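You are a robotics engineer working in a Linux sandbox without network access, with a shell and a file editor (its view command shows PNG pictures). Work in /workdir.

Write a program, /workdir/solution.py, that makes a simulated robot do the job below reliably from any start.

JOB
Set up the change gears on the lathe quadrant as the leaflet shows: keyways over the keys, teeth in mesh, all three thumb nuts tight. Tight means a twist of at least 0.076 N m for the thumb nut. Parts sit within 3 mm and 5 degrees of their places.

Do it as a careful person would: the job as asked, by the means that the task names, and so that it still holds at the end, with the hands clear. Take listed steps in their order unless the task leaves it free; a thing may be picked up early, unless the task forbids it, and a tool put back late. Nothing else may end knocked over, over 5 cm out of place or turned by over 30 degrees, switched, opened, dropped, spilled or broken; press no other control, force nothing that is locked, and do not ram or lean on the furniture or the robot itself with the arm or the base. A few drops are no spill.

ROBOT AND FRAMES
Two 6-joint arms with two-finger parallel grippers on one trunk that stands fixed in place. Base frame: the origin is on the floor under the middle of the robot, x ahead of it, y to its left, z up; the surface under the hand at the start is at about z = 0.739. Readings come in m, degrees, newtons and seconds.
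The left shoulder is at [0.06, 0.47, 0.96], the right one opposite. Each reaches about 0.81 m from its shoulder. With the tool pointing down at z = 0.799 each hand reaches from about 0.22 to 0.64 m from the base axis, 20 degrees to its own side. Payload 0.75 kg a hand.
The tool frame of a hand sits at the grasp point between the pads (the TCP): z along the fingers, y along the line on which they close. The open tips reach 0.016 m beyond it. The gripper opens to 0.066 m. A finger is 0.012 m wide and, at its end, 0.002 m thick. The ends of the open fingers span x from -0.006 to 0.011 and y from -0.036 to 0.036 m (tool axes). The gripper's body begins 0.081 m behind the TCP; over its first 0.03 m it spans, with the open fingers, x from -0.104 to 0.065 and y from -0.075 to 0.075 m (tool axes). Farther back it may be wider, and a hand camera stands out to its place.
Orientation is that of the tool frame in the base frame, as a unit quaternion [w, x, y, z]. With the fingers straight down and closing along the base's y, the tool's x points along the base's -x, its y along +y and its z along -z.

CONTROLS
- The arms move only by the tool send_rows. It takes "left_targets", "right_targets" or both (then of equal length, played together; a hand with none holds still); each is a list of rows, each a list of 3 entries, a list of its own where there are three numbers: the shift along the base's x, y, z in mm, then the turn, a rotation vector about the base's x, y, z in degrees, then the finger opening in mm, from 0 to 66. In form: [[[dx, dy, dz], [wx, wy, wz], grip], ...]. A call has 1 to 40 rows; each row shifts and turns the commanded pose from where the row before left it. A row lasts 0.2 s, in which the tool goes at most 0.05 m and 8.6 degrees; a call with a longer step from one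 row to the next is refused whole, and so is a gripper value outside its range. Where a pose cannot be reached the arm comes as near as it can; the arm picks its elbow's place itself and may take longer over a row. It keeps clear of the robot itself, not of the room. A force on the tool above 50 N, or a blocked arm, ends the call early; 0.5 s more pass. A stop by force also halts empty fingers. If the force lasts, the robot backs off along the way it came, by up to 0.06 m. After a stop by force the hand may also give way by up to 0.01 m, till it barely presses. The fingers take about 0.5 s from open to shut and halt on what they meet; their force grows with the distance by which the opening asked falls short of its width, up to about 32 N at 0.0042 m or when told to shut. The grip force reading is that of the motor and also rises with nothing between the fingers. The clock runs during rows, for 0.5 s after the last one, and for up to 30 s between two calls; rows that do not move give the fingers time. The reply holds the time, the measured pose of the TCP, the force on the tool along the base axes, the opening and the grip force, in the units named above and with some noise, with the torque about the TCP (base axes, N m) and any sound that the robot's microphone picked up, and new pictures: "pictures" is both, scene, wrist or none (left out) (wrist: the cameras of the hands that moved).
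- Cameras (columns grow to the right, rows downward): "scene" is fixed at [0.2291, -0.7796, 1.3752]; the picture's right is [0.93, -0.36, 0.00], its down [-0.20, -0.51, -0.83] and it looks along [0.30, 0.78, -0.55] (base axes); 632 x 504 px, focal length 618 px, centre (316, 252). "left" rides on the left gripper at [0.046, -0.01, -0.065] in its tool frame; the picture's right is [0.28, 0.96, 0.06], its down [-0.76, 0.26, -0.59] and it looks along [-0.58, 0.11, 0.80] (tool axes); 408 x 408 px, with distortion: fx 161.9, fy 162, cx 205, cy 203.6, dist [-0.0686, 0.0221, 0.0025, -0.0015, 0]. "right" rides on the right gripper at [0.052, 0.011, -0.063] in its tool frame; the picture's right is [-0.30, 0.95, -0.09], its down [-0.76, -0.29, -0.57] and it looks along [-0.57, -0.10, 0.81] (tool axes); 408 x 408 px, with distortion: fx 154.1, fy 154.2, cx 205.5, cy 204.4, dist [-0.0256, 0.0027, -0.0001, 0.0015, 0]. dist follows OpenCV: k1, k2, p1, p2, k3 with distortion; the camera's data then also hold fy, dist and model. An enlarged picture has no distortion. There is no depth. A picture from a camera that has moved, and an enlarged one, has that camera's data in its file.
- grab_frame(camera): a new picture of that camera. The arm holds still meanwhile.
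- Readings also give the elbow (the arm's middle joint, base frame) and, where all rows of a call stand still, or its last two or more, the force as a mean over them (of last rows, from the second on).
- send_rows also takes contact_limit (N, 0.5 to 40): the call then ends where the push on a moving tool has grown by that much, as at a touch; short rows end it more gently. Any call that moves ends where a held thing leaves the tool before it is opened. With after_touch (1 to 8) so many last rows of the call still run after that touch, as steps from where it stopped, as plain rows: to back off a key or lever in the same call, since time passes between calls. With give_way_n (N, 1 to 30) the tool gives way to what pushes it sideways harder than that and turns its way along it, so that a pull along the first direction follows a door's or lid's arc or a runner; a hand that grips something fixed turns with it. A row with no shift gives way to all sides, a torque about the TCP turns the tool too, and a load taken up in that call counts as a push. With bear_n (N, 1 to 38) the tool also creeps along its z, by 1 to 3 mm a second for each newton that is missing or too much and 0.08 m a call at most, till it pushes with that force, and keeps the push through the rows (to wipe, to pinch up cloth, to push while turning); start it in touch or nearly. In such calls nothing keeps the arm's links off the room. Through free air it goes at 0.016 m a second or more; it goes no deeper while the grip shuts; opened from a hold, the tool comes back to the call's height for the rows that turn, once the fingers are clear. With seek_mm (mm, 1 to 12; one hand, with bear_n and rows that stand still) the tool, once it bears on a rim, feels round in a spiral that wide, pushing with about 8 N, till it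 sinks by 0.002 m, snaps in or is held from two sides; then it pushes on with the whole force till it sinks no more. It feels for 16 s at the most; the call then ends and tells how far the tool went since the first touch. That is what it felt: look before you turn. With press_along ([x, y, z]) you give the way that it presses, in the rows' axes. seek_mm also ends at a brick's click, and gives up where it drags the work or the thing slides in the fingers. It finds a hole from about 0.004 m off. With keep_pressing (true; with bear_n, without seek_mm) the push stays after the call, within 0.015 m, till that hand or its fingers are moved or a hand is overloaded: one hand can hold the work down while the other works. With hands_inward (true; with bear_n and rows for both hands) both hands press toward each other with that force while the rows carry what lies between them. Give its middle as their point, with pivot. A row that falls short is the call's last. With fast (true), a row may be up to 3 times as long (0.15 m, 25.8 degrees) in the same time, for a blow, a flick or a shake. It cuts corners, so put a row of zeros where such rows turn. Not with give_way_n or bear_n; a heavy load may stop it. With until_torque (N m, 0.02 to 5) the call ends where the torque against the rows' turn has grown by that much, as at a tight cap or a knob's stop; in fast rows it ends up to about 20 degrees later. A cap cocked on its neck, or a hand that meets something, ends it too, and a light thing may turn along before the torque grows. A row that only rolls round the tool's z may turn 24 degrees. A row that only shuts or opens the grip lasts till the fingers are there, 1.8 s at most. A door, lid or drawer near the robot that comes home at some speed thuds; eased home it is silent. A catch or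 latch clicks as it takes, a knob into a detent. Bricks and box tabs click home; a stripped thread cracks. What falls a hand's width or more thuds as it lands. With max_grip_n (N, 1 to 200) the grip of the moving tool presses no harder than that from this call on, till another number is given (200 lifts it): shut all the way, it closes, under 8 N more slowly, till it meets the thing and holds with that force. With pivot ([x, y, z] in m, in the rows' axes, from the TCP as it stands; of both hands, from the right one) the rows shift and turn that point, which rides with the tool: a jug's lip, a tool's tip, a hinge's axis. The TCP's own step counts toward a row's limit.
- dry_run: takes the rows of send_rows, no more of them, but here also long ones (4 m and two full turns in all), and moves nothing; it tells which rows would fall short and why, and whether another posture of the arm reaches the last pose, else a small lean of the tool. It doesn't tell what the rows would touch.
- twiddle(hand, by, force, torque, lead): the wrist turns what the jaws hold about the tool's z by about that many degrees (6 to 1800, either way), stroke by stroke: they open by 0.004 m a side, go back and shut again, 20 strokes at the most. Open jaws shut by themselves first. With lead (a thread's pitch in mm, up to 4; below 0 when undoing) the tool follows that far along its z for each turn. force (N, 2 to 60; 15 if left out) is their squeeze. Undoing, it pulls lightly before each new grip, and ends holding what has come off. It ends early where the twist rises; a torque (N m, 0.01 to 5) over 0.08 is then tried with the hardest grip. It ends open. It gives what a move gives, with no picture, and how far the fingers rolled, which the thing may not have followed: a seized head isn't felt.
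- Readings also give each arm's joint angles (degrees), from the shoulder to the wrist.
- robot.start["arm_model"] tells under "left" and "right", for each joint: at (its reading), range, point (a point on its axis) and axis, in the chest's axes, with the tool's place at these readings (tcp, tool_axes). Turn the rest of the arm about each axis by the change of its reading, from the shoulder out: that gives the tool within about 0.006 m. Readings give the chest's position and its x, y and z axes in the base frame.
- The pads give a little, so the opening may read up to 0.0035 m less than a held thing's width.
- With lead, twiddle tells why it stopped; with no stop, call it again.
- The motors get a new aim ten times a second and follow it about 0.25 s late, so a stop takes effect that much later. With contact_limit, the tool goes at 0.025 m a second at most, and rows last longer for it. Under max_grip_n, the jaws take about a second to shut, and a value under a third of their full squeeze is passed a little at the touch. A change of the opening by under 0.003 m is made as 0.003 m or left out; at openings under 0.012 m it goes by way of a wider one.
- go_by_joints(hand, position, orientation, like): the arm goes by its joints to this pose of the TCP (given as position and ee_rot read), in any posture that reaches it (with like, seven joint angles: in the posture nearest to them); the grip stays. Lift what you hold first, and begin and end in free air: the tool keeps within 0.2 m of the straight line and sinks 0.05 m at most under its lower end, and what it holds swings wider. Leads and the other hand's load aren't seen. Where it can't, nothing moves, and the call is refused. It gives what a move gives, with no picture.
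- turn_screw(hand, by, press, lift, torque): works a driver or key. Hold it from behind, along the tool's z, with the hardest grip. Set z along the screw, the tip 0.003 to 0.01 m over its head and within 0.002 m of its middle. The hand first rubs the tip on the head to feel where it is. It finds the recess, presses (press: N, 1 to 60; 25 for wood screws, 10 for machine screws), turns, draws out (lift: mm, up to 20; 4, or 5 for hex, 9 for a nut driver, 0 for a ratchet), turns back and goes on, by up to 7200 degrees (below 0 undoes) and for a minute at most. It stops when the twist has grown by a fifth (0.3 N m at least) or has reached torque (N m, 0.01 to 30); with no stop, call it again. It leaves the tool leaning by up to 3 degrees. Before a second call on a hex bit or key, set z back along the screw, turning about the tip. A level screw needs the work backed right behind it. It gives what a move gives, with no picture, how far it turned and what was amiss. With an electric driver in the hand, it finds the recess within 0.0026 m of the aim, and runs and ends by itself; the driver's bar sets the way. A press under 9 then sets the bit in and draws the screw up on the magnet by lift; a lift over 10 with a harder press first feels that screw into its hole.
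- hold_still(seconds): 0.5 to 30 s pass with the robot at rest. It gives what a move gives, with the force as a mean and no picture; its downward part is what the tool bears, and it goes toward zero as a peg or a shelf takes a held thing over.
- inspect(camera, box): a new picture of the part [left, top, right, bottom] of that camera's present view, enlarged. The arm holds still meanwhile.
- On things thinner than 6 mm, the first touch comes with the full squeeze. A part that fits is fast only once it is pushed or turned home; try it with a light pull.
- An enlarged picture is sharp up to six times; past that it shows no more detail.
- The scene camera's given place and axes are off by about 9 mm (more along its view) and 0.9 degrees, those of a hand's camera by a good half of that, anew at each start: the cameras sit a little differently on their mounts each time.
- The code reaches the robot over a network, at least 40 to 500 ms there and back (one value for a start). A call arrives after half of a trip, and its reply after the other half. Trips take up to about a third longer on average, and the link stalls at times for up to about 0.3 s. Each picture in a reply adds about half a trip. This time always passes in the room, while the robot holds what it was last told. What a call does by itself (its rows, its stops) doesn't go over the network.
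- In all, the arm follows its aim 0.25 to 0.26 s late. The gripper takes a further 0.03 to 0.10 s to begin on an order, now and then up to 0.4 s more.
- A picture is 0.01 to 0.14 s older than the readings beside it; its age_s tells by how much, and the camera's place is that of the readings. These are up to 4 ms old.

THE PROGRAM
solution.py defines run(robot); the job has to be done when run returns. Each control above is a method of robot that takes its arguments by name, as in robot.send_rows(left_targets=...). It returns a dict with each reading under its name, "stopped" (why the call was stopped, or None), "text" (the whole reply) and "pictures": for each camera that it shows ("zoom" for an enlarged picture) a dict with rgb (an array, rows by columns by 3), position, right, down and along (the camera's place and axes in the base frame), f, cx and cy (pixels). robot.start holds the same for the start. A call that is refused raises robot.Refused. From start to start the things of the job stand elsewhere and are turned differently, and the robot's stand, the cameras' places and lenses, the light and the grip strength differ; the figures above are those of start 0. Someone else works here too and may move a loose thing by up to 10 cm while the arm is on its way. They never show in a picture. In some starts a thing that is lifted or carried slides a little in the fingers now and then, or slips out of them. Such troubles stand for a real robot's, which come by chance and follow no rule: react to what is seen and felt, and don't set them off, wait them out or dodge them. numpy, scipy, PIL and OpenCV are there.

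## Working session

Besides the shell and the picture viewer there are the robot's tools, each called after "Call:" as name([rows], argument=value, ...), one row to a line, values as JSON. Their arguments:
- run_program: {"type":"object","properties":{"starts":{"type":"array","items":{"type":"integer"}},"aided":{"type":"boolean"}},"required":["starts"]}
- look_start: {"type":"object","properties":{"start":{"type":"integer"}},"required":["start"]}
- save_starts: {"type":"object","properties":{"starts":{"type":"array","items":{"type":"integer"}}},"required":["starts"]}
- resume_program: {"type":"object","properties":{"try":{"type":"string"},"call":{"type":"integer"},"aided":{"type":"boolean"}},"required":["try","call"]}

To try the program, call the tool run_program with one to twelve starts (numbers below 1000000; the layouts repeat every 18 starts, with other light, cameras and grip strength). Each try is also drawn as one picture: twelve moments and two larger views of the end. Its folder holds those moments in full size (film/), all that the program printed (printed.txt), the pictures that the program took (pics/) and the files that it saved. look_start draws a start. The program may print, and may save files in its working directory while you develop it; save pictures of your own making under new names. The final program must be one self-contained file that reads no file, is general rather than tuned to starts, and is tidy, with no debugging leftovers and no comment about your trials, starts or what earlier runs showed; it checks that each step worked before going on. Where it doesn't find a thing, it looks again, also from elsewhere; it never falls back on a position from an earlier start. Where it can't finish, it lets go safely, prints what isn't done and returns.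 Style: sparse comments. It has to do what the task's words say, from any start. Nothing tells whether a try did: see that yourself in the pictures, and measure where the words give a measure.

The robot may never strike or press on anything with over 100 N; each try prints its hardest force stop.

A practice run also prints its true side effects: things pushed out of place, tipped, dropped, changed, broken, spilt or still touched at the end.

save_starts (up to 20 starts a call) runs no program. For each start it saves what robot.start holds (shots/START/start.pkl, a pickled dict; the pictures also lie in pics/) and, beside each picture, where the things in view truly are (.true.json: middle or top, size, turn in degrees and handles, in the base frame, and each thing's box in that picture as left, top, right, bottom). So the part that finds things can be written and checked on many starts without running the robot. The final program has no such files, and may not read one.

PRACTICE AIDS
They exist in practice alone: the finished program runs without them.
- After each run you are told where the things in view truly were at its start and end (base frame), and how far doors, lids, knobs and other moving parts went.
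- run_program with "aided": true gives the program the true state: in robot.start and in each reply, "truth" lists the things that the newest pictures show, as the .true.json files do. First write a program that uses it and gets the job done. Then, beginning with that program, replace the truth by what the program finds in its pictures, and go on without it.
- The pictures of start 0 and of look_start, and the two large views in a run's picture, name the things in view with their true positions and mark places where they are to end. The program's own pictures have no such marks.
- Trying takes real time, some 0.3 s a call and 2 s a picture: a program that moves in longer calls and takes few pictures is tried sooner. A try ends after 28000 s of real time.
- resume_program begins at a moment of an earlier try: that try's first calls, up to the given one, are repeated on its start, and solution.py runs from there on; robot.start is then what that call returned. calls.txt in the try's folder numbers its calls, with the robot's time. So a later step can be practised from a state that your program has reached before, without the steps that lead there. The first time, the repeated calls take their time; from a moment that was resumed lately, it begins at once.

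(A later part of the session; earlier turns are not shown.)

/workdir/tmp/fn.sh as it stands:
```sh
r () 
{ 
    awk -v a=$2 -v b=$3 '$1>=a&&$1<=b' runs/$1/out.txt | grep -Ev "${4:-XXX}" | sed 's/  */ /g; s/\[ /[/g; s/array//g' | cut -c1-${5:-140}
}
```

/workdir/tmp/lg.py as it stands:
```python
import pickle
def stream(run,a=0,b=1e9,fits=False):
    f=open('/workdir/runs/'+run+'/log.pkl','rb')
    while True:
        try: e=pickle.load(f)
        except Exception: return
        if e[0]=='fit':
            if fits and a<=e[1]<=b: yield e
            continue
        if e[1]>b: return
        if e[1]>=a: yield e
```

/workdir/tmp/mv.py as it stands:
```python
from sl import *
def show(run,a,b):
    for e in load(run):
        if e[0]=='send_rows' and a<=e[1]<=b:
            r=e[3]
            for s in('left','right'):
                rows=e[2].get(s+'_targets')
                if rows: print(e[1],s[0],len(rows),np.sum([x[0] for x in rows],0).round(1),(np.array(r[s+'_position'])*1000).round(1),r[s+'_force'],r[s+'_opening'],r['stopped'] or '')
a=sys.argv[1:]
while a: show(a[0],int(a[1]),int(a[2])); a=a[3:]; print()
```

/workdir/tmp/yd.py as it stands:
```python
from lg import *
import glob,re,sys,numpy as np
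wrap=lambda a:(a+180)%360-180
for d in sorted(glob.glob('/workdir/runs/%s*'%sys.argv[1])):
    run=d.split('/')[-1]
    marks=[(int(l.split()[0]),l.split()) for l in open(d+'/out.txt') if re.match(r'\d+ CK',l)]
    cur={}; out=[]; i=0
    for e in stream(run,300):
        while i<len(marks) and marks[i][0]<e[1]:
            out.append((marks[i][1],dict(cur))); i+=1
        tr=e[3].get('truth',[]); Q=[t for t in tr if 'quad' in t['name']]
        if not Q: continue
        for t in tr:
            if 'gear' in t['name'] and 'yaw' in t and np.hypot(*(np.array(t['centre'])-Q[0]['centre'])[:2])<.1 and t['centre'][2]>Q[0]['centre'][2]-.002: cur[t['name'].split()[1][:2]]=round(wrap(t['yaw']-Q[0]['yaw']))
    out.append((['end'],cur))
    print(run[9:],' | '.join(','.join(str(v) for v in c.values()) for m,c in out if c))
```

Call:
run_program(starts=[68,69,70,71,76,77,78,79,80,81,82,83], aided=true)

```text
start 68: the program ran to its end; ended at 2307 s after 1567 calls; force stops 0; side effects: none; picture: runs/054_start68/film.png
truly, at the start (base frame, m): lathe quadrant middle [0.532, 0.023, 0.757], turned -82.0 degrees; keyed bush middle [0.631, 0.408, 0.755], turned 71.0 degrees; keyed bush middle [0.414, 0.146, 0.743], turned -15.0 degrees; keyed bush middle [0.411, 0.289, 0.755], turned -157.0 degrees; small steel gear middle [0.574, 0.415, 0.756], turned 54.0 degrees; large iron gear middle [0.578, 0.312, 0.756], turned -85.0 degrees; small brass gear middle [0.65, -0.191, 0.756], turned 35.0 degrees; large fibre gear middle [0.668, -0.292, 0.756], turned -6.0 degrees; gear spacer middle [0.494, 0.361, 0.756], turned -146.0 degrees; gear spacer middle [0.578, -0.256, 0.756], turned -170.0 degrees; thumb nut middle [0.499, -0.224, 0.75], turned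 -134.0 degrees; thumb nut middle [0.465, -0.373, 0.75], turned 157.0 degrees; thumb nut middle [0.433, -0.032, 0.738], turned -170.0 degrees; gear parts board middle [0.588, -0.254, 0.742], turned -80.0 degrees; gear parts board middle [0.504, 0.361, 0.742], turned -88.0 degrees
truly, at the end (base frame, m): lathe quadrant middle [0.529, 0.016, 0.757], turned -77.0 degrees; keyed bush middle [0.509, 0.096, 0.762], turned -74.0 degrees; keyed bush middle [0.536, 0.054, 0.762], turned -79.0 degrees; small steel gear middle [0.509, 0.096, 0.758], turned -75.0 degrees; large iron gear middle [0.536, 0.054, 0.758], turned -79.0 degrees; small brass gear middle [0.536, 0.054, 0.769], turned -80.0 degrees; large fibre gear middle [0.523, 0.005, 0.769], turned -80.0 degrees; gear spacer middle [0.509, 0.096, 0.769], turned -72.0 degrees; gear spacer middle [0.523, 0.005, 0.758], turned -80.0 degrees; thumb nut middle [0.536, 0.054, 0.783], turned 78.0 degrees; thumb nut middle [0.523, 0.005, 0.783], turned 33.0 degrees; thumb nut middle [0.509, 0.096, 0.783], turned -61.0 degrees; gear parts board middle [0.504, 0.361, 0.742], turned -88.0 degrees; brown postal box left front ear middle [0.31, -0.728, 0.732], turned to 0.0 degrees (shut 90.0, open 0.0); brown postal box left side middle [0.402, -0.72, 0.732], turned to 0.0 degrees (shut 90.0, open 0.0); gear parts board middle [0.587, -0.254, 0.742], turned -80.0 degrees
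truly, parts that move: brown postal box left side turns from 90 (shut) to 0 (open) degrees: 0 at the start, 0 to 0 on the way, 0 at the end; brown postal box left back ear turns from 90 (shut) to 0 (open) degrees: 0 at the start, 0 to 0 on the way, 0 at the end; brown postal box left front ear turns from 90 (shut) to 0 (open) degrees: 0 at the start, 0 to 0 on the way, 0 at the end

start 69: the program ran to its end; ended at 2489 s after 1725 calls; force stops 0; side effects: none; picture: runs/054_start69/film.png
truly, at the start (base frame, m): lathe quadrant middle [0.57, -0.002, 0.76], turned -109.0 degrees; keyed bush middle [0.433, 0.048, 0.747], turned -11.0 degrees; keyed bush middle [0.464, 0.359, 0.747], turned 127.0 degrees; keyed bush middle [0.526, 0.234, 0.758], turned 170.0 degrees; small steel gear middle [0.608, -0.212, 0.759], turned 175.0 degrees; large iron gear middle [0.68, 0.238, 0.759], turned 174.0 degrees; small brass gear middle [0.692, 0.334, 0.759], turned -37.0 degrees; large fibre gear middle [0.63, -0.307, 0.759], turned -20.0 degrees; gear spacer middle [0.609, 0.296, 0.759], turned -39.0 degrees; gear spacer middle [0.544, -0.277, 0.759], turned -167.0 degrees; thumb nut middle [0.446, -0.246, 0.753], turned 82.0 degrees; thumb nut middle [0.42, -0.069, 0.742], turned -32.0 degrees; thumb nut middle [0.446, -0.325, 0.753], turned -66.0 degrees; gear parts board middle [0.553, -0.275, 0.746], turned -77.0 degrees; gear parts board middle [0.619, 0.295, 0.746], turned -97.0 degrees
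truly, at the end (base frame, m): lathe quadrant middle [0.567, 0.001, 0.76], turned -111.0 degrees; keyed bush middle [0.595, 0.078, 0.766], turned -110.0 degrees; keyed bush middle [0.594, 0.028, 0.766], turned -111.0 degrees; small steel gear middle [0.595, 0.078, 0.762], turned -111.0 degrees; large iron gear middle [0.594, 0.028, 0.762], turned -112.0 degrees; small brass gear middle [0.594, 0.028, 0.773], turned -111.0 degrees; large fibre gear middle [0.556, -0.005, 0.773], turned -113.0 degrees; gear spacer middle [0.595, 0.078, 0.773], turned -112.0 degrees; gear spacer middle [0.556, -0.005, 0.762], turned -114.0 degrees; thumb nut middle [0.594, 0.028, 0.787], turned -29.0 degrees; thumb nut middle [0.595, 0.078, 0.787], turned -153.0 degrees; thumb nut middle [0.556, -0.005, 0.787], turned -168.0 degrees; brown postal box left front ear middle [0.191, -0.702, 0.735], turned to 0.0 degrees (shut 90.0, open 0.0); brown postal box left side middle [0.283, -0.711, 0.735], turned to 0.0 degrees (shut 90.0, open 0.0); brown postal box left back ear middle [0.372, -0.72, 0.735], turned to 0.0 degrees (shut 90.0, open 0.0); gear parts board middle [0.553, -0.275, 0.746], turned -77.0 degrees
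truly, parts that move: brown postal box left side turns from 90 (shut) to 0 (open) degrees: 0 at the start, 0 to 0 on the way, 0 at the end; brown postal box left front ear turns from 90 (shut) to 0 (open) degrees: 0 at the start, 0 to 0 on the way, 0 at the end; brown postal box left back ear turns from 90 (shut) to 0 (open) degrees: 0 at the start, 0 to 0 on the way, 0 at the end; brown postal box left lid wing turns from 90 (shut) to 0 (open) degrees: 0 at the start, 0 to 0 on the way, 0 at the end

start 70: the program ran to its end; ended at 2029 s after 1380 calls; force stops 0; side effects: none; picture: runs/054_start70/film.png
truly, at the start (base frame, m): lathe quadrant middle [0.491, 0.024, 0.773], turned -103.0 degrees; keyed bush middle [0.352, 0.272, 0.759], turned -31.0 degrees; keyed bush middle [0.637, 0.156, 0.759], turned -58.0 degrees; keyed bush middle [0.418, 0.278, 0.772], turned -25.0 degrees; small steel gear middle [0.586, 0.395, 0.773], turned -156.0 degrees; large iron gear middle [0.594, 0.293, 0.773], turned -53.0 degrees; small brass gear middle [0.622, -0.161, 0.773], turned 162.0 degrees; large fibre gear middle [0.638, -0.263, 0.773], turned 11.0 degrees; gear spacer middle [0.508, 0.337, 0.773], turned -175.0 degrees; gear spacer middle [0.548, -0.225, 0.773], turned -171.0 degrees; thumb nut middle [0.447, -0.185, 0.767], turned -42.0 degrees; thumb nut middle [0.428, -0.229, 0.767], turned -136.0 degrees; thumb nut middle [0.612, -0.36, 0.755], turned 7.0 degrees; gear parts board middle [0.558, -0.224, 0.76], turned -81.0 degrees
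truly, at the end (base frame, m): lathe quadrant middle [0.494, 0.021, 0.773], turned -102.0 degrees; keyed bush middle [0.508, 0.098, 0.778], turned -103.0 degrees; keyed bush middle [0.484, 0.014, 0.778], turned -104.0 degrees; keyed bush middle [0.515, 0.05, 0.778], turned -103.0 degrees; small steel gear middle [0.508, 0.098, 0.774], turned -103.0 degrees; large iron gear middle [0.515, 0.051, 0.774], turned -103.0 degrees; small brass gear middle [0.515, 0.05, 0.784], turned -102.0 degrees; large fibre gear middle [0.484, 0.014, 0.784], turned -104.0 degrees; gear spacer middle [0.508, 0.098, 0.784], turned -102.0 degrees; thumb nut middle [0.508, 0.098, 0.798], turned -136.0 degrees; thumb nut middle [0.515, 0.051, 0.798], turned 142.0 degrees; thumb nut middle [0.484, 0.014, 0.798], turned -64.0 degrees; gear parts board middle [0.518, 0.338, 0.76], turned -85.0 degrees; brown postal box left front ear middle [0.278, -0.711, 0.749], turned to 0.0 degrees (shut 90.0, open 0.0); brown postal box left side middle [0.37, -0.703, 0.749], turned to 0.0 degrees (shut 90.0, open 0.0); brown postal box left back ear middle [0.459, -0.696, 0.749], turned to 0.0 degrees (shut 90.0, open 0.0)
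truly, parts that move: brown postal box left front ear turns from 90 (shut) to 0 (open) degrees: 0 at the start, 0 to 0 on the way, 0 at the end; brown postal box left side turns from 90 (shut) to 0 (open) degrees: 0 at the start, 0 to 0 on the way, 0 at the end; brown postal box left back ear turns from 90 (shut) to 0 (open) degrees: 0 at the start, 0 to 0 on the way, 0 at the end; brown postal box left lid wing turns from 90 (shut) to 0 (open) degrees: 0 at the start, 0 to 0 on the way, 0 at the end

start 71: the program ran to its end; ended at 2159 s after 1519 calls; force stops 0; side effects: none; picture: runs/054_start71/film.png
truly, at the start (base frame, m): lathe quadrant middle [0.514, 0.029, 0.769], turned -54.0 degrees; keyed bush middle [0.347, 0.385, 0.767], turned -26.0 degrees; keyed bush middle [0.535, 0.186, 0.755], turned -161.0 degrees; keyed bush middle [0.417, 0.228, 0.767], turned -74.0 degrees; small steel gear middle [0.553, 0.395, 0.768], turned 25.0 degrees; large iron gear middle [0.584, 0.297, 0.768], turned -91.0 degrees; small brass gear middle [0.625, -0.227, 0.768], turned -49.0 degrees; large fibre gear middle [0.64, -0.329, 0.768], turned 29.0 degrees; gear spacer middle [0.49, 0.322, 0.768], turned -163.0 degrees; gear spacer middle [0.551, -0.29, 0.768], turned -172.0 degrees; thumb nut middle [0.452, -0.213, 0.762], turned 81.0 degrees; thumb nut middle [0.61, -0.135, 0.75], turned -94.0 degrees; thumb nut middle [0.417, -0.095, 0.75], turned 79.0 degrees; brown postal box left front ear middle [0.336, -0.758, 0.744], turned to 0.0 degrees (shut 90.0, open 0.0); brown postal box inner wall middle [0.305, -0.863, 0.744], turned to 0.0 degrees (shut 90.0, open 0.0); brown postal box wall top middle [0.327, -0.86, 0.744], turned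 to 0.0 degrees (shut 90.0, open 0.0)
truly, at the end (base frame, m): lathe quadrant middle [0.517, 0.024, 0.769], turned -51.0 degrees; keyed bush middle [0.516, 0.011, 0.775], turned -55.0 degrees; keyed bush middle [0.507, 0.061, 0.775], turned -60.0 degrees; keyed bush middle [0.464, 0.087, 0.775], turned -53.0 degrees; small steel gear middle [0.464, 0.087, 0.771], turned -54.0 degrees; large iron gear middle [0.507, 0.061, 0.77], turned -59.0 degrees; small brass gear middle [0.507, 0.061, 0.781], turned -57.0 degrees; large fibre gear middle [0.516, 0.011, 0.781], turned -51.0 degrees; gear spacer middle [0.464, 0.087, 0.781], turned -53.0 degrees; thumb nut middle [0.507, 0.061, 0.795], turned 99.0 degrees; thumb nut middle [0.517, 0.011, 0.795], turned -20.0 degrees; thumb nut middle [0.464, 0.086, 0.795], turned 68.0 degrees; gear parts board middle [0.499, 0.325, 0.755], turned -73.0 degrees; gear parts board middle [0.561, -0.288, 0.755], turned -82.0 degrees; brown postal box left front ear middle [0.336, -0.758, 0.744], turned to 0.0 degrees (shut 90.0, open 0.0); brown postal box left side middle [0.428, -0.747, 0.744], turned to 0.0 degrees (shut 90.0, open 0.0)
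truly, parts that move: brown postal box left front ear turns from 90 (shut) to 0 (open) degrees: 0 at the start, 0 to 0 on the way, 0 at the end; brown postal box inner wall turns from 90 (shut) to 0 (open) degrees: 0 at the start, 0 to 0 on the way, 0 at the end; brown postal box wall top turns from 90 (shut) to 0 (open) degrees: 0 at the start, 0 to 0 on the way, 0 at the end; brown postal box left side turns from 90 (shut) to 0 (open) degrees: 0 at the start, 0 to 0 on the way, 0 at the end; brown postal box left lid wing turns from 90 (shut) to 0 (open) degrees: 0 at the start, 0 to 0 on the way, 0 at the end

start 76: the program ran to its end; ended at 2165 s after 1551 calls; force stops 0; side effects: none; picture: runs/054_start76/film.png
truly, at the start (base frame, m): lathe quadrant middle [0.544, 0.021, 0.77], turned -95.0 degrees; keyed bush middle [0.649, 0.345, 0.771], turned 80.0 degrees; keyed bush middle [0.35, 0.302, 0.758], turned 118.0 degrees; keyed bush middle [0.42, 0.223, 0.771], turned 90.0 degrees; small steel gear middle [0.585, 0.323, 0.773], turned 142.0 degrees; large iron gear middle [0.58, 0.22, 0.773], turned 133.0 degrees; small brass gear middle [0.659, -0.288, 0.773], turned -11.0 degrees; large fibre gear middle [0.638, -0.389, 0.773], turned 95.0 degrees; gear spacer middle [0.5, 0.275, 0.773], turned 177.0 degrees; gear spacer middle [0.568, -0.322, 0.773], turned 168.0 degrees; thumb nut middle [0.492, -0.239, 0.766], turned -176.0 degrees; thumb nut middle [0.407, -0.113, 0.754], turned -8.0 degrees; thumb nut middle [0.461, -0.28, 0.766], turned -22.0 degrees; gear parts board middle [0.51, 0.275, 0.76], turned -93.0 degrees
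truly, at the end (base frame, m): lathe quadrant middle [0.546, 0.022, 0.77], turned -95.0 degrees; keyed bush middle [0.538, 0.015, 0.775], turned -98.0 degrees; keyed bush middle [0.562, 0.051, 0.775], turned -96.0 degrees; keyed bush middle [0.551, 0.092, 0.775], turned -95.0 degrees; small steel gear middle [0.55, 0.092, 0.772], turned -95.0 degrees; large iron gear middle [0.561, 0.051, 0.772], turned -97.0 degrees; small brass gear middle [0.562, 0.051, 0.781], turned -96.0 degrees; large fibre gear middle [0.538, 0.015, 0.781], turned -97.0 degrees; gear spacer middle [0.538, 0.015, 0.772], turned -98.0 degrees; gear spacer middle [0.551, 0.092, 0.781], turned -94.0 degrees; thumb nut middle [0.562, 0.051, 0.793], turned -97.0 degrees; thumb nut middle [0.55, 0.092, 0.793], turned -20.0 degrees; thumb nut middle [0.538, 0.014, 0.793], turned 65.0 degrees; gear parts board middle [0.51, 0.275, 0.76], turned -93.0 degrees; gear parts board middle [0.58, -0.323, 0.76], turned -102.0 degrees; brown postal box left front ear middle [0.286, -0.771, 0.749], turned to 0.0 degrees (shut 90.0, open 0.0)
truly, parts that move: brown postal box left front ear turns from 90 (shut) to 0 (open) degrees: 0 at the start, 0 to 0 on the way, 0 at the end; brown postal box left side turns from 90 (shut) to 0 (open) degrees: 0 at the start, 0 to 0 on the way, 0 at the end; brown postal box left lid wing turns from 90 (shut) to 0 (open) degrees: 0 at the start, 0 to 0 on the way, 0 at the end

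start 77: the program ran to its end; ended at 2188 s after 1476 calls; force stops 1, the hardest at 50 N; side effects: none; picture: runs/054_start77/film.png
truly, at the start (base frame, m): lathe quadrant middle [0.548, -0.043, 0.771], turned -96.0 degrees; keyed bush middle [0.585, 0.347, 0.77], turned -35.0 degrees; keyed bush middle [0.59, 0.14, 0.77], turned 55.0 degrees; keyed bush middle [0.481, 0.193, 0.77], turned 117.0 degrees; small steel gear middle [0.612, -0.305, 0.772], turned -123.0 degrees; large iron gear middle [0.645, 0.186, 0.772], turned -128.0 degrees; small brass gear middle [0.668, 0.286, 0.772], turned -170.0 degrees; large fibre gear middle [0.604, -0.408, 0.772], turned -10.0 degrees; gear spacer middle [0.576, 0.254, 0.772], turned 167.0 degrees; gear spacer middle [0.525, -0.35, 0.772], turned 149.0 degrees; thumb nut middle [0.437, -0.293, 0.766], turned 115.0 degrees; thumb nut middle [0.397, -0.382, 0.766], turned -142.0 degrees; thumb nut middle [0.44, -0.154, 0.753], turned 99.0 degrees; gear parts board middle [0.536, -0.351, 0.759], turned -94.0 degrees
truly, at the end (base frame, m): lathe quadrant middle [0.542, -0.04, 0.771], turned -92.0 degrees; small steel gear middle [0.543, 0.036, 0.773], turned -92.0 degrees; large iron gear middle [0.557, -0.008, 0.773], turned -92.0 degrees; small brass gear middle [0.558, -0.008, 0.783], turned -96.0 degrees; large fibre gear middle [0.533, -0.049, 0.783], turned -95.0 degrees; gear spacer middle [0.543, 0.037, 0.783], turned -89.0 degrees; thumb nut middle [0.557, -0.008, 0.796], turned -73.0 degrees; thumb nut middle [0.534, -0.049, 0.796], turned 53.0 degrees; thumb nut middle [0.543, 0.037, 0.796], turned -88.0 degrees; gear parts board middle [0.536, -0.351, 0.759], turned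 -94.0 degrees; gear parts board middle [0.585, 0.253, 0.759], turned -103.0 degrees; brown postal box left front ear middle [0.194, -0.781, 0.748], turned to 0.0 degrees (shut 90.0, open 0.0); brown postal box left side middle [0.285, -0.787, 0.748], turned to 0.0 degrees (shut 90.0, open 0.0)
truly, parts that move: brown postal box left front ear turns from 90 (shut) to 0 (open) degrees: 0 at the start, 0 to 0 on the way, 0 at the end; brown postal box left side turns from 90 (shut) to 0 (open) degrees: 0 at the start, 0 to 0 on the way, 0 at the end; brown postal box left back ear turns from 90 (shut) to 0 (open) degrees: 0 at the start, 0 to 0 on the way, 0 at the end

start 78: the program ran to its end; ended at 2126 s after 1523 calls; force stops 1, the hardest at 50 N; side effects: none; picture: runs/054_start78/film.png
truly, at the start (base frame, m): lathe quadrant middle [0.596, -0.023, 0.772], turned -73.0 degrees; keyed bush middle [0.604, 0.424, 0.76], turned 38.0 degrees; keyed bush middle [0.541, 0.129, 0.76], turned -5.0 degrees; keyed bush middle [0.437, 0.231, 0.773], turned -34.0 degrees; small steel gear middle [0.59, 0.332, 0.775], turned 154.0 degrees; large iron gear middle [0.588, 0.229, 0.775], turned 136.0 degrees; small brass gear middle [0.617, -0.223, 0.775], turned -58.0 degrees; large fibre gear middle [0.646, -0.322, 0.775], turned -107.0 degrees; gear spacer middle [0.507, 0.282, 0.775], turned 1.0 degrees; gear spacer middle [0.553, -0.296, 0.775], turned -163.0 degrees; thumb nut middle [0.444, -0.256, 0.768], turned 163.0 degrees; thumb nut middle [0.471, -0.422, 0.768], turned 45.0 degrees; thumb nut middle [0.538, -0.223, 0.768], turned -117.0 degrees; gear parts board middle [0.517, 0.282, 0.762], turned -91.0 degrees; gear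 parts board middle [0.562, -0.293, 0.762], turned -73.0 degrees
truly, at the end (base frame, m): lathe quadrant middle [0.598, -0.02, 0.772], turned -73.0 degrees; keyed bush middle [0.576, 0.047, 0.777], turned -73.0 degrees; keyed bush middle [0.601, 0.012, 0.777], turned -73.0 degrees; small steel gear middle [0.575, 0.047, 0.774], turned -74.0 degrees; large iron gear middle [0.601, 0.012, 0.774], turned -73.0 degrees; small brass gear middle [0.602, 0.012, 0.783], turned -73.0 degrees; large fibre gear middle [0.593, -0.03, 0.783], turned -76.0 degrees; gear spacer middle [0.575, 0.047, 0.783], turned -73.0 degrees; thumb nut middle [0.575, 0.047, 0.795], turned 6.0 degrees; thumb nut middle [0.593, -0.03, 0.795], turned -82.0 degrees; thumb nut middle [0.602, 0.013, 0.795], turned 93.0 degrees; gear parts board middle [0.517, 0.282, 0.762], turned -91.0 degrees; gear parts board middle [0.562, -0.294, 0.762], turned -73.0 degrees; brown postal box left front ear middle [0.268, -0.764, 0.751], turned to 0.0 degrees (shut 90.0, open 0.0); brown postal box left side middle [0.36, -0.761, 0.751], turned to 0.0 degrees (shut 90.0, open 0.0); brown postal box left back ear middle [0.45, -0.76, 0.751], turned to 0.0 degrees (shut 90.0, open 0.0)
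truly, parts that move: brown postal box left front ear turns from 90 (shut) to 0 (open) degrees: 0 at the start, 0 to 0 on the way, 0 at the end; brown postal box left side turns from 90 (shut) to 0 (open) degrees: 0 at the start, 0 to 0 on the way, 0 at the end; brown postal box left back ear turns from 90 (shut) to 0 (open) degrees: 0 at the start, 0 to 0 on the way, 0 at the end

start 79: the program ran to its end; ended at 2033 s after 1390 calls; force stops 0; side effects: none; picture: runs/054_start79/film.png
truly, at the start (base frame, m): lathe quadrant middle [0.529, -0.007, 0.768], turned -59.0 degrees; keyed bush middle [0.497, 0.246, 0.768], turned -51.0 degrees; keyed bush middle [0.432, 0.298, 0.768], turned -171.0 degrees; keyed bush middle [0.468, 0.166, 0.768], turned -174.0 degrees; small steel gear middle [0.618, 0.31, 0.77], turned -154.0 degrees; large iron gear middle [0.634, 0.208, 0.77], turned 25.0 degrees; small brass gear middle [0.596, -0.267, 0.77], turned -179.0 degrees; large fibre gear middle [0.598, -0.37, 0.77], turned -99.0 degrees; gear spacer middle [0.545, 0.245, 0.77], turned -135.0 degrees; gear spacer middle [0.514, -0.321, 0.77], turned -179.0 degrees; thumb nut middle [0.436, -0.24, 0.764], turned 69.0 degrees; thumb nut middle [0.391, -0.224, 0.764], turned -164.0 degrees; thumb nut middle [0.416, -0.28, 0.764], turned 33.0 degrees; gear parts board middle [0.525, -0.32, 0.757], turned -89.0 degrees; gear parts board middle [0.555, 0.247, 0.757], turned -81.0 degrees
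truly, at the end (base frame, m): lathe quadrant middle [0.533, -0.007, 0.768], turned -58.0 degrees; keyed bush middle [0.531, -0.018, 0.773], turned -61.0 degrees; keyed bush middle [0.493, 0.053, 0.773], turned -58.0 degrees; small steel gear middle [0.493, 0.053, 0.77], turned -57.0 degrees; large iron gear middle [0.528, 0.026, 0.77], turned -59.0 degrees; small brass gear middle [0.528, 0.026, 0.779], turned -59.0 degrees; large fibre gear middle [0.531, -0.018, 0.779], turned -61.0 degrees; gear spacer middle [0.493, 0.053, 0.779], turned -60.0 degrees; thumb nut middle [0.528, 0.026, 0.792], turned -93.0 degrees; thumb nut middle [0.493, 0.053, 0.792], turned 26.0 degrees; thumb nut middle [0.531, -0.018, 0.792], turned -138.0 degrees; gear parts board middle [0.525, -0.32, 0.757], turned -89.0 degrees; gear parts board middle [0.554, 0.247, 0.757], turned -81.0 degrees; brown postal box left front ear middle [0.223, -0.77, 0.746], turned to 0.0 degrees (shut 90.0, open 0.0); brown postal box left side middle [0.315, -0.773, 0.746], turned to 0.0 degrees (shut 90.0, open 0.0); brown postal box left back ear middle [0.405, -0.777, 0.746], turned to 0.0 degrees (shut 90.0, open 0.0)
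truly, parts that move: brown postal box left front ear turns from 90 (shut) to 0 (open) degrees: 0 at the start, 0 to 0 on the way, 0 at the end; brown postal box left side turns from 90 (shut) to 0 (open) degrees: 0 at the start, 0 to 0 on the way, 0 at the end; brown postal box left back ear turns from 90 (shut) to 0 (open) degrees: 0 at the start, 0 to 0 on the way, 0 at the end

start 80: the program ran to its end; ended at 2227 s after 1361 calls; force stops 0; side effects: none; picture: runs/054_start80/film.png
truly, at the start (base frame, m): lathe quadrant middle [0.483, -0.041, 0.776], turned -78.0 degrees; keyed bush middle [0.363, 0.356, 0.762], turned 71.0 degrees; keyed bush middle [0.415, 0.15, 0.762], turned 173.0 degrees; keyed bush middle [0.44, 0.23, 0.774], turned 163.0 degrees; small steel gear middle [0.609, -0.284, 0.774], turned 51.0 degrees; large iron gear middle [0.58, -0.375, 0.774], turned 103.0 degrees; small brass gear middle [0.603, 0.345, 0.774], turned 136.0 degrees; large fibre gear middle [0.608, 0.25, 0.774], turned 87.0 degrees; gear spacer middle [0.53, 0.294, 0.774], turned 155.0 degrees; gear spacer middle [0.522, -0.306, 0.774], turned 162.0 degrees; thumb nut middle [0.465, -0.221, 0.769], turned 18.0 degrees; thumb nut middle [0.371, -0.178, 0.757], turned 9.0 degrees; thumb nut middle [0.592, -0.117, 0.757], turned -176.0 degrees; gear parts board middle [0.539, 0.294, 0.761], turned -87.0 degrees
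truly, at the end (base frame, m): lathe quadrant middle [0.487, -0.041, 0.776], turned -78.0 degrees; keyed bush middle [0.48, -0.051, 0.781], turned -79.0 degrees; keyed bush middle [0.468, 0.036, 0.781], turned -78.0 degrees; keyed bush middle [0.494, -0.005, 0.781], turned -78.0 degrees; small steel gear middle [0.468, 0.036, 0.777], turned -77.0 degrees; large iron gear middle [0.494, -0.005, 0.777], turned -79.0 degrees; small brass gear middle [0.494, -0.005, 0.788], turned -80.0 degrees; large fibre gear middle [0.48, -0.052, 0.788], turned -80.0 degrees; gear spacer middle [0.468, 0.036, 0.788], turned -78.0 degrees; thumb nut middle [0.494, -0.005, 0.801], turned -147.0 degrees; thumb nut middle [0.468, 0.036, 0.801], turned -159.0 degrees; thumb nut middle [0.481, -0.051, 0.801], turned -28.0 degrees; gear parts board middle [0.531, -0.309, 0.761], turned -108.0 degrees; gear parts board middle [0.539, 0.294, 0.761], turned -87.0 degrees; brown postal box left side middle [0.31, -0.742, 0.751], turned to 0.0 degrees (shut 90.0, open 0.0); brown postal box left back ear middle [0.4, -0.742, 0.751], turned to 0.0 degrees (shut 90.0, open 0.0)
truly, parts that move: brown postal box left side turns from 90 (shut) to 0 (open) degrees: 0 at the start, 0 to 0 on the way, 0 at the end; brown postal box left back ear turns from 90 (shut) to 0 (open) degrees: 0 at the start, 0 to 0 on the way, 0 at the end; brown postal box left lid wing turns from 90 (shut) to 0 (open) degrees: 0 at the start, 0 to 0 on the way, 0 at the end

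start 81: the program ran to its end; ended at 2683 s after 1518 calls; force stops 0; side effects: none; picture: runs/054_start81/film.png
truly, at the start (base frame, m): lathe quadrant middle [0.544, -0.04, 0.771], turned -125.0 degrees; keyed bush middle [0.416, 0.061, 0.759], turned -94.0 degrees; keyed bush middle [0.454, 0.34, 0.77], turned -6.0 degrees; keyed bush middle [0.454, 0.217, 0.77], turned 36.0 degrees; small steel gear middle [0.613, 0.299, 0.772], turned 176.0 degrees; large iron gear middle [0.643, -0.366, 0.772], turned -34.0 degrees; small brass gear middle [0.633, -0.27, 0.772], turned 170.0 degrees; large fibre gear middle [0.605, 0.203, 0.772], turned -148.0 degrees; gear spacer middle [0.532, 0.257, 0.772], turned 176.0 degrees; gear spacer middle [0.562, -0.326, 0.772], turned -174.0 degrees; thumb nut middle [0.463, -0.26, 0.766], turned 99.0 degrees; thumb nut middle [0.323, -0.114, 0.754], turned -132.0 degrees; thumb nut middle [0.516, -0.208, 0.754], turned 14.0 degrees; gear parts board middle [0.571, -0.325, 0.759], turned -84.0 degrees; gear parts board middle [0.542, 0.256, 0.759], turned -94.0 degrees
truly, at the end (base frame, m): lathe quadrant middle [0.281, -0.036, 0.771], turned -82.0 degrees; keyed bush middle [0.269, 0.036, 0.776], turned -82.0 degrees; keyed bush middle [0.275, -0.045, 0.776], turned -85.0 degrees; keyed bush middle [0.29, -0.003, 0.776], turned -83.0 degrees; small steel gear middle [0.27, 0.036, 0.772], turned -82.0 degrees; large iron gear middle [0.29, -0.004, 0.772], turned -83.0 degrees; small brass gear middle [0.29, -0.003, 0.782], turned -84.0 degrees; large fibre gear middle [0.275, -0.044, 0.782], turned -85.0 degrees; gear spacer middle [0.275, -0.044, 0.772], turned -84.0 degrees; gear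 spacer middle [0.269, 0.036, 0.782], turned -82.0 degrees; thumb nut middle [0.465, -0.26, 0.766], turned 99.0 degrees; thumb nut middle [0.269, 0.035, 0.794], turned 153.0 degrees; thumb nut middle [0.516, -0.208, 0.754], turned 14.0 degrees; gear parts board middle [0.573, -0.325, 0.759], turned -84.0 degrees; gear parts board middle [0.543, 0.255, 0.759], turned -94.0 degrees; brown postal box left front ear middle [0.234, -0.775, 0.749], turned to 0.0 degrees (shut 90.0, open 0.0)
truly, parts that move: brown postal box left front ear turns from 90 (shut) to 0 (open) degrees: 0 at the start, 0 to 0 on the way, 0 at the end; brown postal box left side turns from 90 (shut) to 0 (open) degrees: 0 at the start, 0 to 0 on the way, 0 at the end; brown postal box left back ear turns from 90 (shut) to 0 (open) degrees: 0 at the start, 0 to 0 on the way, 0 at the end

start 82: the program ran to its end; ended at 2499 s after 1604 calls; force stops 0; side effects: none; picture: runs/054_start82/film.png
truly, at the start (base frame, m): lathe quadrant middle [0.541, 0.028, 0.759], turned -73.0 degrees; keyed bush middle [0.437, 0.255, 0.746], turned -109.0 degrees; keyed bush middle [0.492, 0.33, 0.757], turned -41.0 degrees; keyed bush middle [0.515, 0.265, 0.757], turned 43.0 degrees; small steel gear middle [0.676, 0.377, 0.758], turned -78.0 degrees; large iron gear middle [0.629, -0.31, 0.758], turned 101.0 degrees; small brass gear middle [0.617, -0.216, 0.758], turned -49.0 degrees; large fibre gear middle [0.666, 0.283, 0.758], turned -90.0 degrees; gear spacer middle [0.596, 0.339, 0.758], turned -104.0 degrees; gear spacer middle [0.548, -0.272, 0.758], turned -173.0 degrees; thumb nut middle [0.462, -0.243, 0.753], turned 45.0 degrees; thumb nut middle [0.433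, -0.069, 0.741], turned 173.0 degrees; thumb nut middle [0.428, -0.165, 0.746], turned -168.0 degrees; gear parts board middle [0.557, -0.271, 0.745], turned -83.0 degrees; gear parts board middle [0.605, 0.338, 0.745], turned -96.0 degrees
truly, at the end (base frame, m): lathe quadrant middle [0.539, 0.027, 0.759], turned -74.0 degrees; keyed bush middle [0.516, 0.103, 0.765], turned -74.0 degrees; keyed bush middle [0.534, 0.017, 0.765], turned -77.0 degrees; small steel gear middle [0.516, 0.103, 0.761], turned -73.0 degrees; large iron gear middle [0.544, 0.064, 0.761], turned -68.0 degrees; small brass gear middle [0.544, 0.064, 0.771], turned -70.0 degrees; large fibre gear middle [0.534, 0.016, 0.771], turned -79.0 degrees; gear spacer middle [0.517, 0.103, 0.771], turned -77.0 degrees; thumb nut middle [0.544, 0.064, 0.785], turned -127.0 degrees; thumb nut middle [0.534, 0.017, 0.785], turned -17.0 degrees; thumb nut middle [0.516, 0.103, 0.785], turned -93.0 degrees; brown postal box left front ear middle [0.207, -0.685, 0.735], turned to 0.0 degrees (shut 90.0, open 0.0); brown postal box left side middle [0.298, -0.691, 0.735], turned to 0.0 degrees (shut 90.0, open 0.0); brown postal box left back ear middle [0.388, -0.696, 0.735], turned to 0.0 degrees (shut 90.0, open 0.0); gear parts board middle [0.557, -0.271, 0.745], turned -83.0 degrees; gear parts board middle [0.605, 0.338, 0.745], turned -96.0 degrees
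truly, parts that move: brown postal box left front ear turns from 90 (shut) to 0 (open) degrees: 0 at the start, 0 to 0 on the way, 0 at the end; brown postal box left side turns from 90 (shut) to 0 (open) degrees: 0 at the start, 0 to 0 on the way, 0 at the end; brown postal box left back ear turns from 90 (shut) to 0 (open) degrees: 0 at the start, 0 to 0 on the way, 0 at the end

start 83: the program ran to its end; ended at 2111 s after 1396 calls; force stops 1, the hardest at 50 N; side effects: none; picture: runs/054_start83/film.png
truly, at the start (base frame, m): lathe quadrant middle [0.511, -0.021, 0.771], turned -60.0 degrees; keyed bush middle [0.464, 0.314, 0.769], turned -109.0 degrees; keyed bush middle [0.4, 0.159, 0.758], turned -30.0 degrees; keyed bush middle [0.454, 0.262, 0.769], turned -64.0 degrees; small steel gear middle [0.64, -0.231, 0.769], turned -151.0 degrees; large iron gear middle [0.596, 0.225, 0.769], turned -170.0 degrees; small brass gear middle [0.621, 0.315, 0.769], turned -170.0 degrees; large fibre gear middle [0.66, -0.322, 0.769], turned -94.0 degrees; gear spacer middle [0.537, 0.29, 0.769], turned 165.0 degrees; gear spacer middle [0.578, -0.293, 0.769], turned -167.0 degrees; thumb nut middle [0.511, -0.257, 0.764], turned -63.0 degrees; thumb nut middle [0.499, -0.4, 0.764], turned 36.0 degrees; thumb nut middle [0.425, -0.305, 0.753], turned 40.0 degrees; gear parts board middle [0.546, 0.287, 0.756], turned -105.0 degrees
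truly, at the end (base frame, m): lathe quadrant middle [0.51, -0.02, 0.771], turned -62.0 degrees; keyed bush middle [0.507, -0.031, 0.776], turned -65.0 degrees; keyed bush middle [0.47, 0.05, 0.776], turned -60.0 degrees; keyed bush middle [0.507, 0.017, 0.776], turned -62.0 degrees; small steel gear middle [0.471, 0.049, 0.772], turned -62.0 degrees; large iron gear middle [0.507, 0.017, 0.772], turned -62.0 degrees; small brass gear middle [0.507, 0.017, 0.783], turned -63.0 degrees; large fibre gear middle [0.507, -0.031, 0.783], turned -65.0 degrees; gear spacer middle [0.47, 0.05, 0.783], turned -60.0 degrees; gear spacer middle [0.507, -0.032, 0.772], turned -65.0 degrees; thumb nut middle [0.507, 0.017, 0.796], turned -116.0 degrees; thumb nut middle [0.507, -0.031, 0.796], turned 1.0 degrees; thumb nut middle [0.471, 0.05, 0.796], turned -11.0 degrees; gear parts board middle [0.545, 0.288, 0.756], turned -105.0 degrees; brown postal box left front ear middle [0.264, -0.759, 0.747], turned to 0.0 degrees (shut 90.0, open 0.0); gear parts board middle [0.587, -0.291, 0.756], turned -78.0 degrees
truly, parts that move: brown postal box left front ear turns from 90 (shut) to 0 (open) degrees: 0 at the start, 0 to 0 on the way, 0 at the end; brown postal box left side turns from 90 (shut) to 0 (open) degrees: 0 at the start, 0 to 0 on the way, 0 at the end; brown postal box left back ear turns from 90 (shut) to 0 (open) degrees: 0 at the start, 0 to 0 on the way, 0 at the end; brown postal box left lid wing turns from 90 (shut) to 0 (open) degrees: 0 at the start, 0 to 0 on the way, 0 at the end
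```

```bash
cd /workdir; tmp/s 054 2>&1 | cut -c1-260; cd tmp; python3 yd.py 054_start71; python3 yd.py 054_start82; cd ..; grep -h LINE runs/054_start{71,82}/out.txt | cut -c1-70 | tr -d "'(),"; grep -E 'SETBACK|CK 14' runs/054_start81/out.txt | head -20 | cut -c1-100
```

```text
== 054_start68
1421 [17 put_back   ] the fingers met something
1567 DONE
1567 time 4059.93
== 054_start69
1725 DONE
1725 time 3995.44
== 054_start70
1380 DONE
1380 time 3522.63
== 054_start71
134 [1 draw_near   ] stopped in row 7 (right hand): the held thing left the tool; the commanded pose 
946 [15 mount thumb nut B] the thumb nut is not where it was
1519 DONE
1519 time 3618.54
== 054_start76
92 [1 draw_near   ] stopped in row 12 (right hand): the held thing left the tool; the commanded pose
1551 DONE
1551 time 3781.34
== 054_start77
300 [5 mount bush C 16.4] the bush has moved
1476 DONE
1476 time 3517.74
== 054_start78
155 [3 mount bush A 16.4] the bush has moved
587 [9 mount brass gear B] stopped in row 14 (right hand): the held thing left the tool; the commanded pose
1507 [17 put_back   ] stopped in row 7 (left hand): the force on the tool passed its limit at 50 N (th
1523 DONE
1523 time 3646.53
== 054_start79
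1390 DONE
1390 time 3569.92
== 054_start80
1071 [16 mount thumb nut C] stopped in row 13 (right hand): the held thing left the tool; the commanded pose
1361 DONE
1361 time 3633.66
== 054_start81
392 [6 mount iron gear B] the fingers met something
415 [6 mount iron gear B] the fingers met something
438 [6 mount iron gear B] the fingers met something
461 [6 mount iron gear B] the fingers met something
484 [6 mount iron gear B] the fingers met something
507 [6 mount iron gear B] the fingers met something
531 [6 mount iron gear B] the fingers met something
840 [9 mount brass gear B] the fingers met something
862 [9 mount brass gear B] the fingers met something
884 [9 mount brass gear B] the fingers met something
906 [9 mount brass gear B] the fingers met something
928 [9 mount brass gear B] the fingers met something
950 [9 mount brass gear B] the fingers met something
973 [9 mount brass gear B] the fingers met something
1176 [13 mount spacer A 29.4] the fingers met something
1200 [13 mount spacer A 29.4] the fingers met something
1224 [13 mount spacer A 29.4] the fingers met something
1248 [13 mount spacer A 29.4] the fingers met something
1486 [15 mount thumb nut B] the thumb nut is not where it was
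1512 [15 mount thumb nut B] the fingers met something
1518 time 2906.79
== 054_start82
1604 DONE
1604 time 4162.50
== 054_start83
394 [7 mount steel gear A] stopped in row 10 (right hand): the held thing left the tool; the commanded pose
1396 DONE
1396 time 3615.84
71 -1 | -7,-5 | -7,-6,-3 | -6,-6,-3,-7 | -3,-10,-3,0 | -3,-10,-3,0 | -2,-10,-3,0,-4 | -2,-11,-4,0,-4 | -2,-11,-4,0,-4 | -2,-11,-4,0,-4 | -2,-11,-4,0,-4 | 6,-25,-5,8,-8 | -8,-3,-3,-6,0
82 -1 | 8,2 | 8,2,-3 | 9,2,-3,8 | 1,10,-3,-2 | 1,10,-3,-2 | 1,10,-1,-2,-1 | 1,11,-1,-2,-1 | 1,11,-1,-2,-1 | 1,11,-2,-2,-2 | 0,11,-2,-2,-2 | 0,13,-2,-2,-2 | 6,1,-4,4,-5
647 LINE B 5.97 [qu -64.0 st -70.0 ir -70.0 br -
665 LINE B -1.18 [qu -64.0 st -74.0 ir -67.0 br 
668 LINE C 0.84 [qu -64.0 st -74.0 ir -67.0 br -
1433 LINE A 27.60 [qu -51.0 st -76.0 ir -45.0 br
1462 LINE A 7.10 [qu -51.0 st -56.0 ir -57.0 br 
1490 LINE A 7.10 [qu -51.0 st -56.0 ir -57.0 br 
718 LINE B -8.59 [qu -68.0 st -66.0 ir -59.0 br 
740 LINE B 1.15 [qu -68.0 st -58.0 ir -67.0 br -
743 LINE C -0.16 [qu -68.0 st -58.0 ir -67.0 br 
1558 LINE A -13.15 [qu -74.0 st -61.0 ir -74.0 br
1580 LINE A -5.40 [qu -74.0 st -70.0 ir -69.0 br
1601 LINE A -0.15 [qu -74.0 st -73.0 ir -68.0 br
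392 SETBACK the fingers met something
415 SETBACK the fingers met something
438 SETBACK the fingers met something
461 SETBACK the fingers met something
484 SETBACK the fingers met something
507 SETBACK the fingers met something
531 SETBACK the fingers met something
840 SETBACK the fingers met something
862 SETBACK the fingers met something
884 SETBACK the fingers met something
906 SETBACK the fingers met something
928 SETBACK the fingers met something
950 SETBACK the fingers met something
973 SETBACK the fingers met something
1176 SETBACK the fingers met something
1200 SETBACK the fingers met something
1224 SETBACK the fingers met something
1248 SETBACK the fingers met something
1311 CK 14 mount thumb nut A 39.9
1486 SETBACK the thumb nut is not where it was
```

```bash
cd /workdir && . tmp/fn.sh; r 054_start81 0 75 'quadrant|identify|keyed' 130 | head -12; r 054_start81 368 392 'keyed' 150; cd tmp; python3 mv.py 054_start81 384 392 | cut -c1-170
```

```text
0 CK 0 survey
12 look left left 0.75 seen 1.00 inn [3.8 6.6 1.1 0.2 -0.7 -0.3] err 
14 look left left 0.85 seen 1.00 inn [-0.7 0.5 1. -0. 0.1 0. ] err 
28 look right right 0.86 seen 1.00 inn [-7.9 1. -1.5 0.3 0.7 -0.2] err 
30 look right right 0.83 seen 1.00 inn [-0.1 0.1 0.1 -0. 0.1 -0.3] err 
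61 id scene [413. 85. 757.] 0.78 bush 0 [4.4 7.2 -1.9 94. ]
62 id scene [619. 200. 757.] 1.59 fibre gear 0 [12.1 -1.2 -8. 148.3]
63 id scene [626. 297. 757.] 1.66 steel gear 0 [10.3 1.4 -7.1 -180. ]
64 id scene [576. -340. 757.] 0.69 spacer 0 [9.7 -3.2 -5.7 174. ]
65 id scene [323. -86. 757.] 0.66 thumb nut 0 [1.7 17. 3.6 132. ]
66 id scene [458. 346. 757.] 0.78 bush 0 [2.6 7.6 -0.2 6. ]
67 id scene [659. -378. 757.] 1.49 iron gear 0 [17.4 -14.8 -10.3 40.6]
370 look left quadrant 0.63 seen 0.98 inn [0.1 -0.1 -0.1 0.1 -0. -0. ] err [5.9 2.5 -0.7 0.1]
371 measure left bush 0.75 seen 1.00 inn [-0.5 0.2 0.3 0.1 -0.1 0.2] err [5.3 2.5 -1.8 0.1]
371 EXAMINE bush C [-0.2 -0.4 16.8 0.1 0.1 -2. ] F0 q-82 bus 276,-48 765 y-2 t0
371 CK 6 mount iron gear B 19.4
373 look left quadrant 0.62 seen 0.83 inn [-0.3 0. -0.1 0.1 -0.1 -0. ] err [5.6 2.5 -0.7 0. ]
374 measure left bush 0.68 seen 1.00 inn [-0.1 0.3 0.9 0.5 -0.2 0.1] err [5.3 2.9 -1.4 0.4]
374 EXAMINE bush B [-0.3 -0.1 17.3 0.3 0.4 -0.6] F0 q-82 bus 291,-7 765 y-1 t0
377 look right iron gear 0.62 seen 1.00 inn [-2.1 4.8 2.4 -0. -0.3 0.2] err [7.5 4.2 -0.6 40.8]
377 plan iron gear right 34.50 [(15, 0.9, -2)]
381 look right iron gear 0.62 seen 1.00 inn [-0.2 -0.3 0.3 -0. -0.1 -0. ] err [7.3 4. -0.4 0.8]
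390 look right iron gear 0.63 seen 1.00 inn [-0.2 0.2 -0.3 0. -0. -0. ] err [7.1 4.1 -0.8 0.8]
392 SETBACK the fingers met something
384 r 4 [-0.4 -0.9 -0.8] [ 649.9 -359.6  807.8] [13.3, 2.9, -2.2] 0.066 
385 r 4 [-0.4 -0.7 -1. ] [ 648.2 -361.   803.4] [15.0, 4.4, -4.3] 0.066 
386 r 3 [ 0.6 -0.3  0.7] [ 649.1 -361.4  805.3] [14.3, 3.4, -2.8] 0.066 
387 r 4 [-0.2 -0.1 -3. ] [ 648.9 -361.3  804.3] [13.3, 2.4, -2.6] 0.066 
388 r 3 [-0.3  0.5 -1.7] [ 649.1 -362.3  804.6] [3.9, 1.4, -2.3] 0.066 
389 r 3 [1.3 0.5 4.2] [ 651.  -361.8  806.4] [14.1, 3.0, -3.0] 0.066 
391 r 9 [ -2.9   0.5 -23.8] [ 651.6 -361.2  797.4] [-2.3, -0.4, 2.7] 0.066 
392 r 8 [ 0.2 -0.5 -2.9] [ 652.1 -361.3  794.9] [1.6, 0.1, 3.0] 0.066 
```

```bash
cd /workdir && . tmp/fn.sh; r 054_start81 393 1290 'keyed|look|measure|lower|press|EXAM|hold|coax|id |thread|engaged' 90 | grep -v SETBACK | tr '\n' ';' | sed 's/plan //g; s/ gear//g'; cd tmp; python3 mv.py 054_start81 1174 1176 | cut -c1-170; python3 mv.py 054_start81 1510 1512 | cut -c1-170; ls ../runs/054_start81/film; grep -E '^(392|840|1176) ' ../runs/054_start81/calls.txt
```

```text
400 iron right 34.52 [(15, 0.91, 11)];423 iron right 34.52 [(15, 0.91, -15)];446 iron right 34.57 [(15, 0.91, 23)];469 iron right 34.66 [(15, 0.92, -39)];492 iron right 34.52 [(15, 0.91, -15)];516 iron right 34.52 [(15, 0.91, 11)];540 iron right 34.57 [(15, 0.91, -27)];558 close_in [2.1 0.8 2.7 -0. -0.3 0.1];559 clasp 53.10 53.62;580 iron right 0.16 [(0, 0.54, -31), (0, 0.87, -9)];598 close_in [0.7 -0.2 0.2 0.1 -0.2 -0.2];599 clasp 53.10 53.63;662 CK 7 mount steel A 19.4;672 steel left 12.69 [(5, 0.93, -151), (5, 0.84, -2)];685 close_in [0.2 -1.4 0.6 -0.3 -0. -0. ];686 clasp 38.60 39.52;753 CK 8 mount spacer C 19.4;759 spacer left 3.99 [(0, 0.86, -35), (0, 0.93, 108)];768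 close_in [-0.3 0.3 -0.6 0.2 0.1 -0.1];769 clasp 23.40 24.46;819 CK 9 mount brass B 29.4;825 brass right 36.00 [(20, 0.9, -3)];847 brass right 37.37 [(15, 0.93, -3)];869 brass right 36.00 [(20, 0.9, -3)];891 brass right 36.17 [(20, 0.92, -44)];913 brass right 36.02 [(20, 0.9, -18)];935 brass right 36.02 [(20, 0.9, -18)];958 brass right 39.13 [(20, 0.93, 49)];981 brass right 37.52 [(25, 0.87, -21)];1000 close_in [2.1 1. 3.2 0.2 -0.5 -0.3];1001 clasp 41.60 42.36;1026 brass right 0.27 [(0, 0.53, -29), (0, 0.87, -29)];1039 close_in [0.1 -0.2 0.3 -0.3 -0.2 -0.2];1040 clasp 41.60 42.36;1065 CK 10 line_up brass B 29.4;1068 LINE B -0.04 [('qu', -82.0), ('st', -83.0), ('ir', -83.0), ('br', -83.0), ('fi', -148;1068 CK 11 line_up spacer C 19.4;1071 LINE C 0.73 [('qu', -82.0), ('st', -83.0), ('ir', -83.0), ('br', -83.0), ('fi', -148.;1071 CK 12 mount fibre C 29.4;1080 fibre left 34.50 [(15, 0.92, -5)];1091 close_in [0.3 -0.2 1.4 -0. -0.1 -0. ];1092 clasp 49.80 50.83;1114 fibre left 4.49 [(0, 0.54, -51), (0, 0.93, 111)];1128 close_in [-0.2 0.9 0.4 0.2 0.1 0.2];1129 clasp 49.80 50.83;1155 CK 13 mount spacer A 29.4;1161 spacer right 0.18 [(0, 0.88, 14), (0, 0.91, -28)];1185 spacer right 0.47 [(0, 0.88, 24), (0, 0.91, -17)];1209 spacer right 0.17 [(0, 0.88, 14), (0, 0.91, -27)];1233 spacer right 0.17 [(0, 0.88, 14), (0, 0.91, -27)];1257 spacer right 0.38 [(0, 0.88, -6), (0, 0.91, -47)];1276 close_in [2.9 1.5 2.3 0.1 -0.5 -0. ];1277 clasp 23.10 24.48;1175 r 8 [ -1.   -1.6 -17.9] [ 573.7 -324.3  794.4] [0.3, -0.2, 2.9] 0.035 
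1176 r 6 [ 0.1  0.  -2.9] [ 574.2 -324.2  790.1] [0.6, 0.3, 2.0] 0.035 

1511 r 13 [ -0.9  -0.4 -16.5] [ 534.7 -200.   790.9] [-2.7, -0.7, 2.6] 0.033 
1512 r 12 [ 0.1  0.1 -2.9] [ 533.8 -199.8  786.3] [3.1, 2.0, 1.0] 0.033 

00_0s.png
01_55s.png
02_141s.png
03_228s.png
04_443s.png
05_678s.png
06_931s.png
07_1149s.png
08_1571s.png
09_1932s.png
10_2504s.png
11_2683s.png
392 729.7 s send_rows
840 1510.0 s send_rows
1176 2124.3 s send_rows
```

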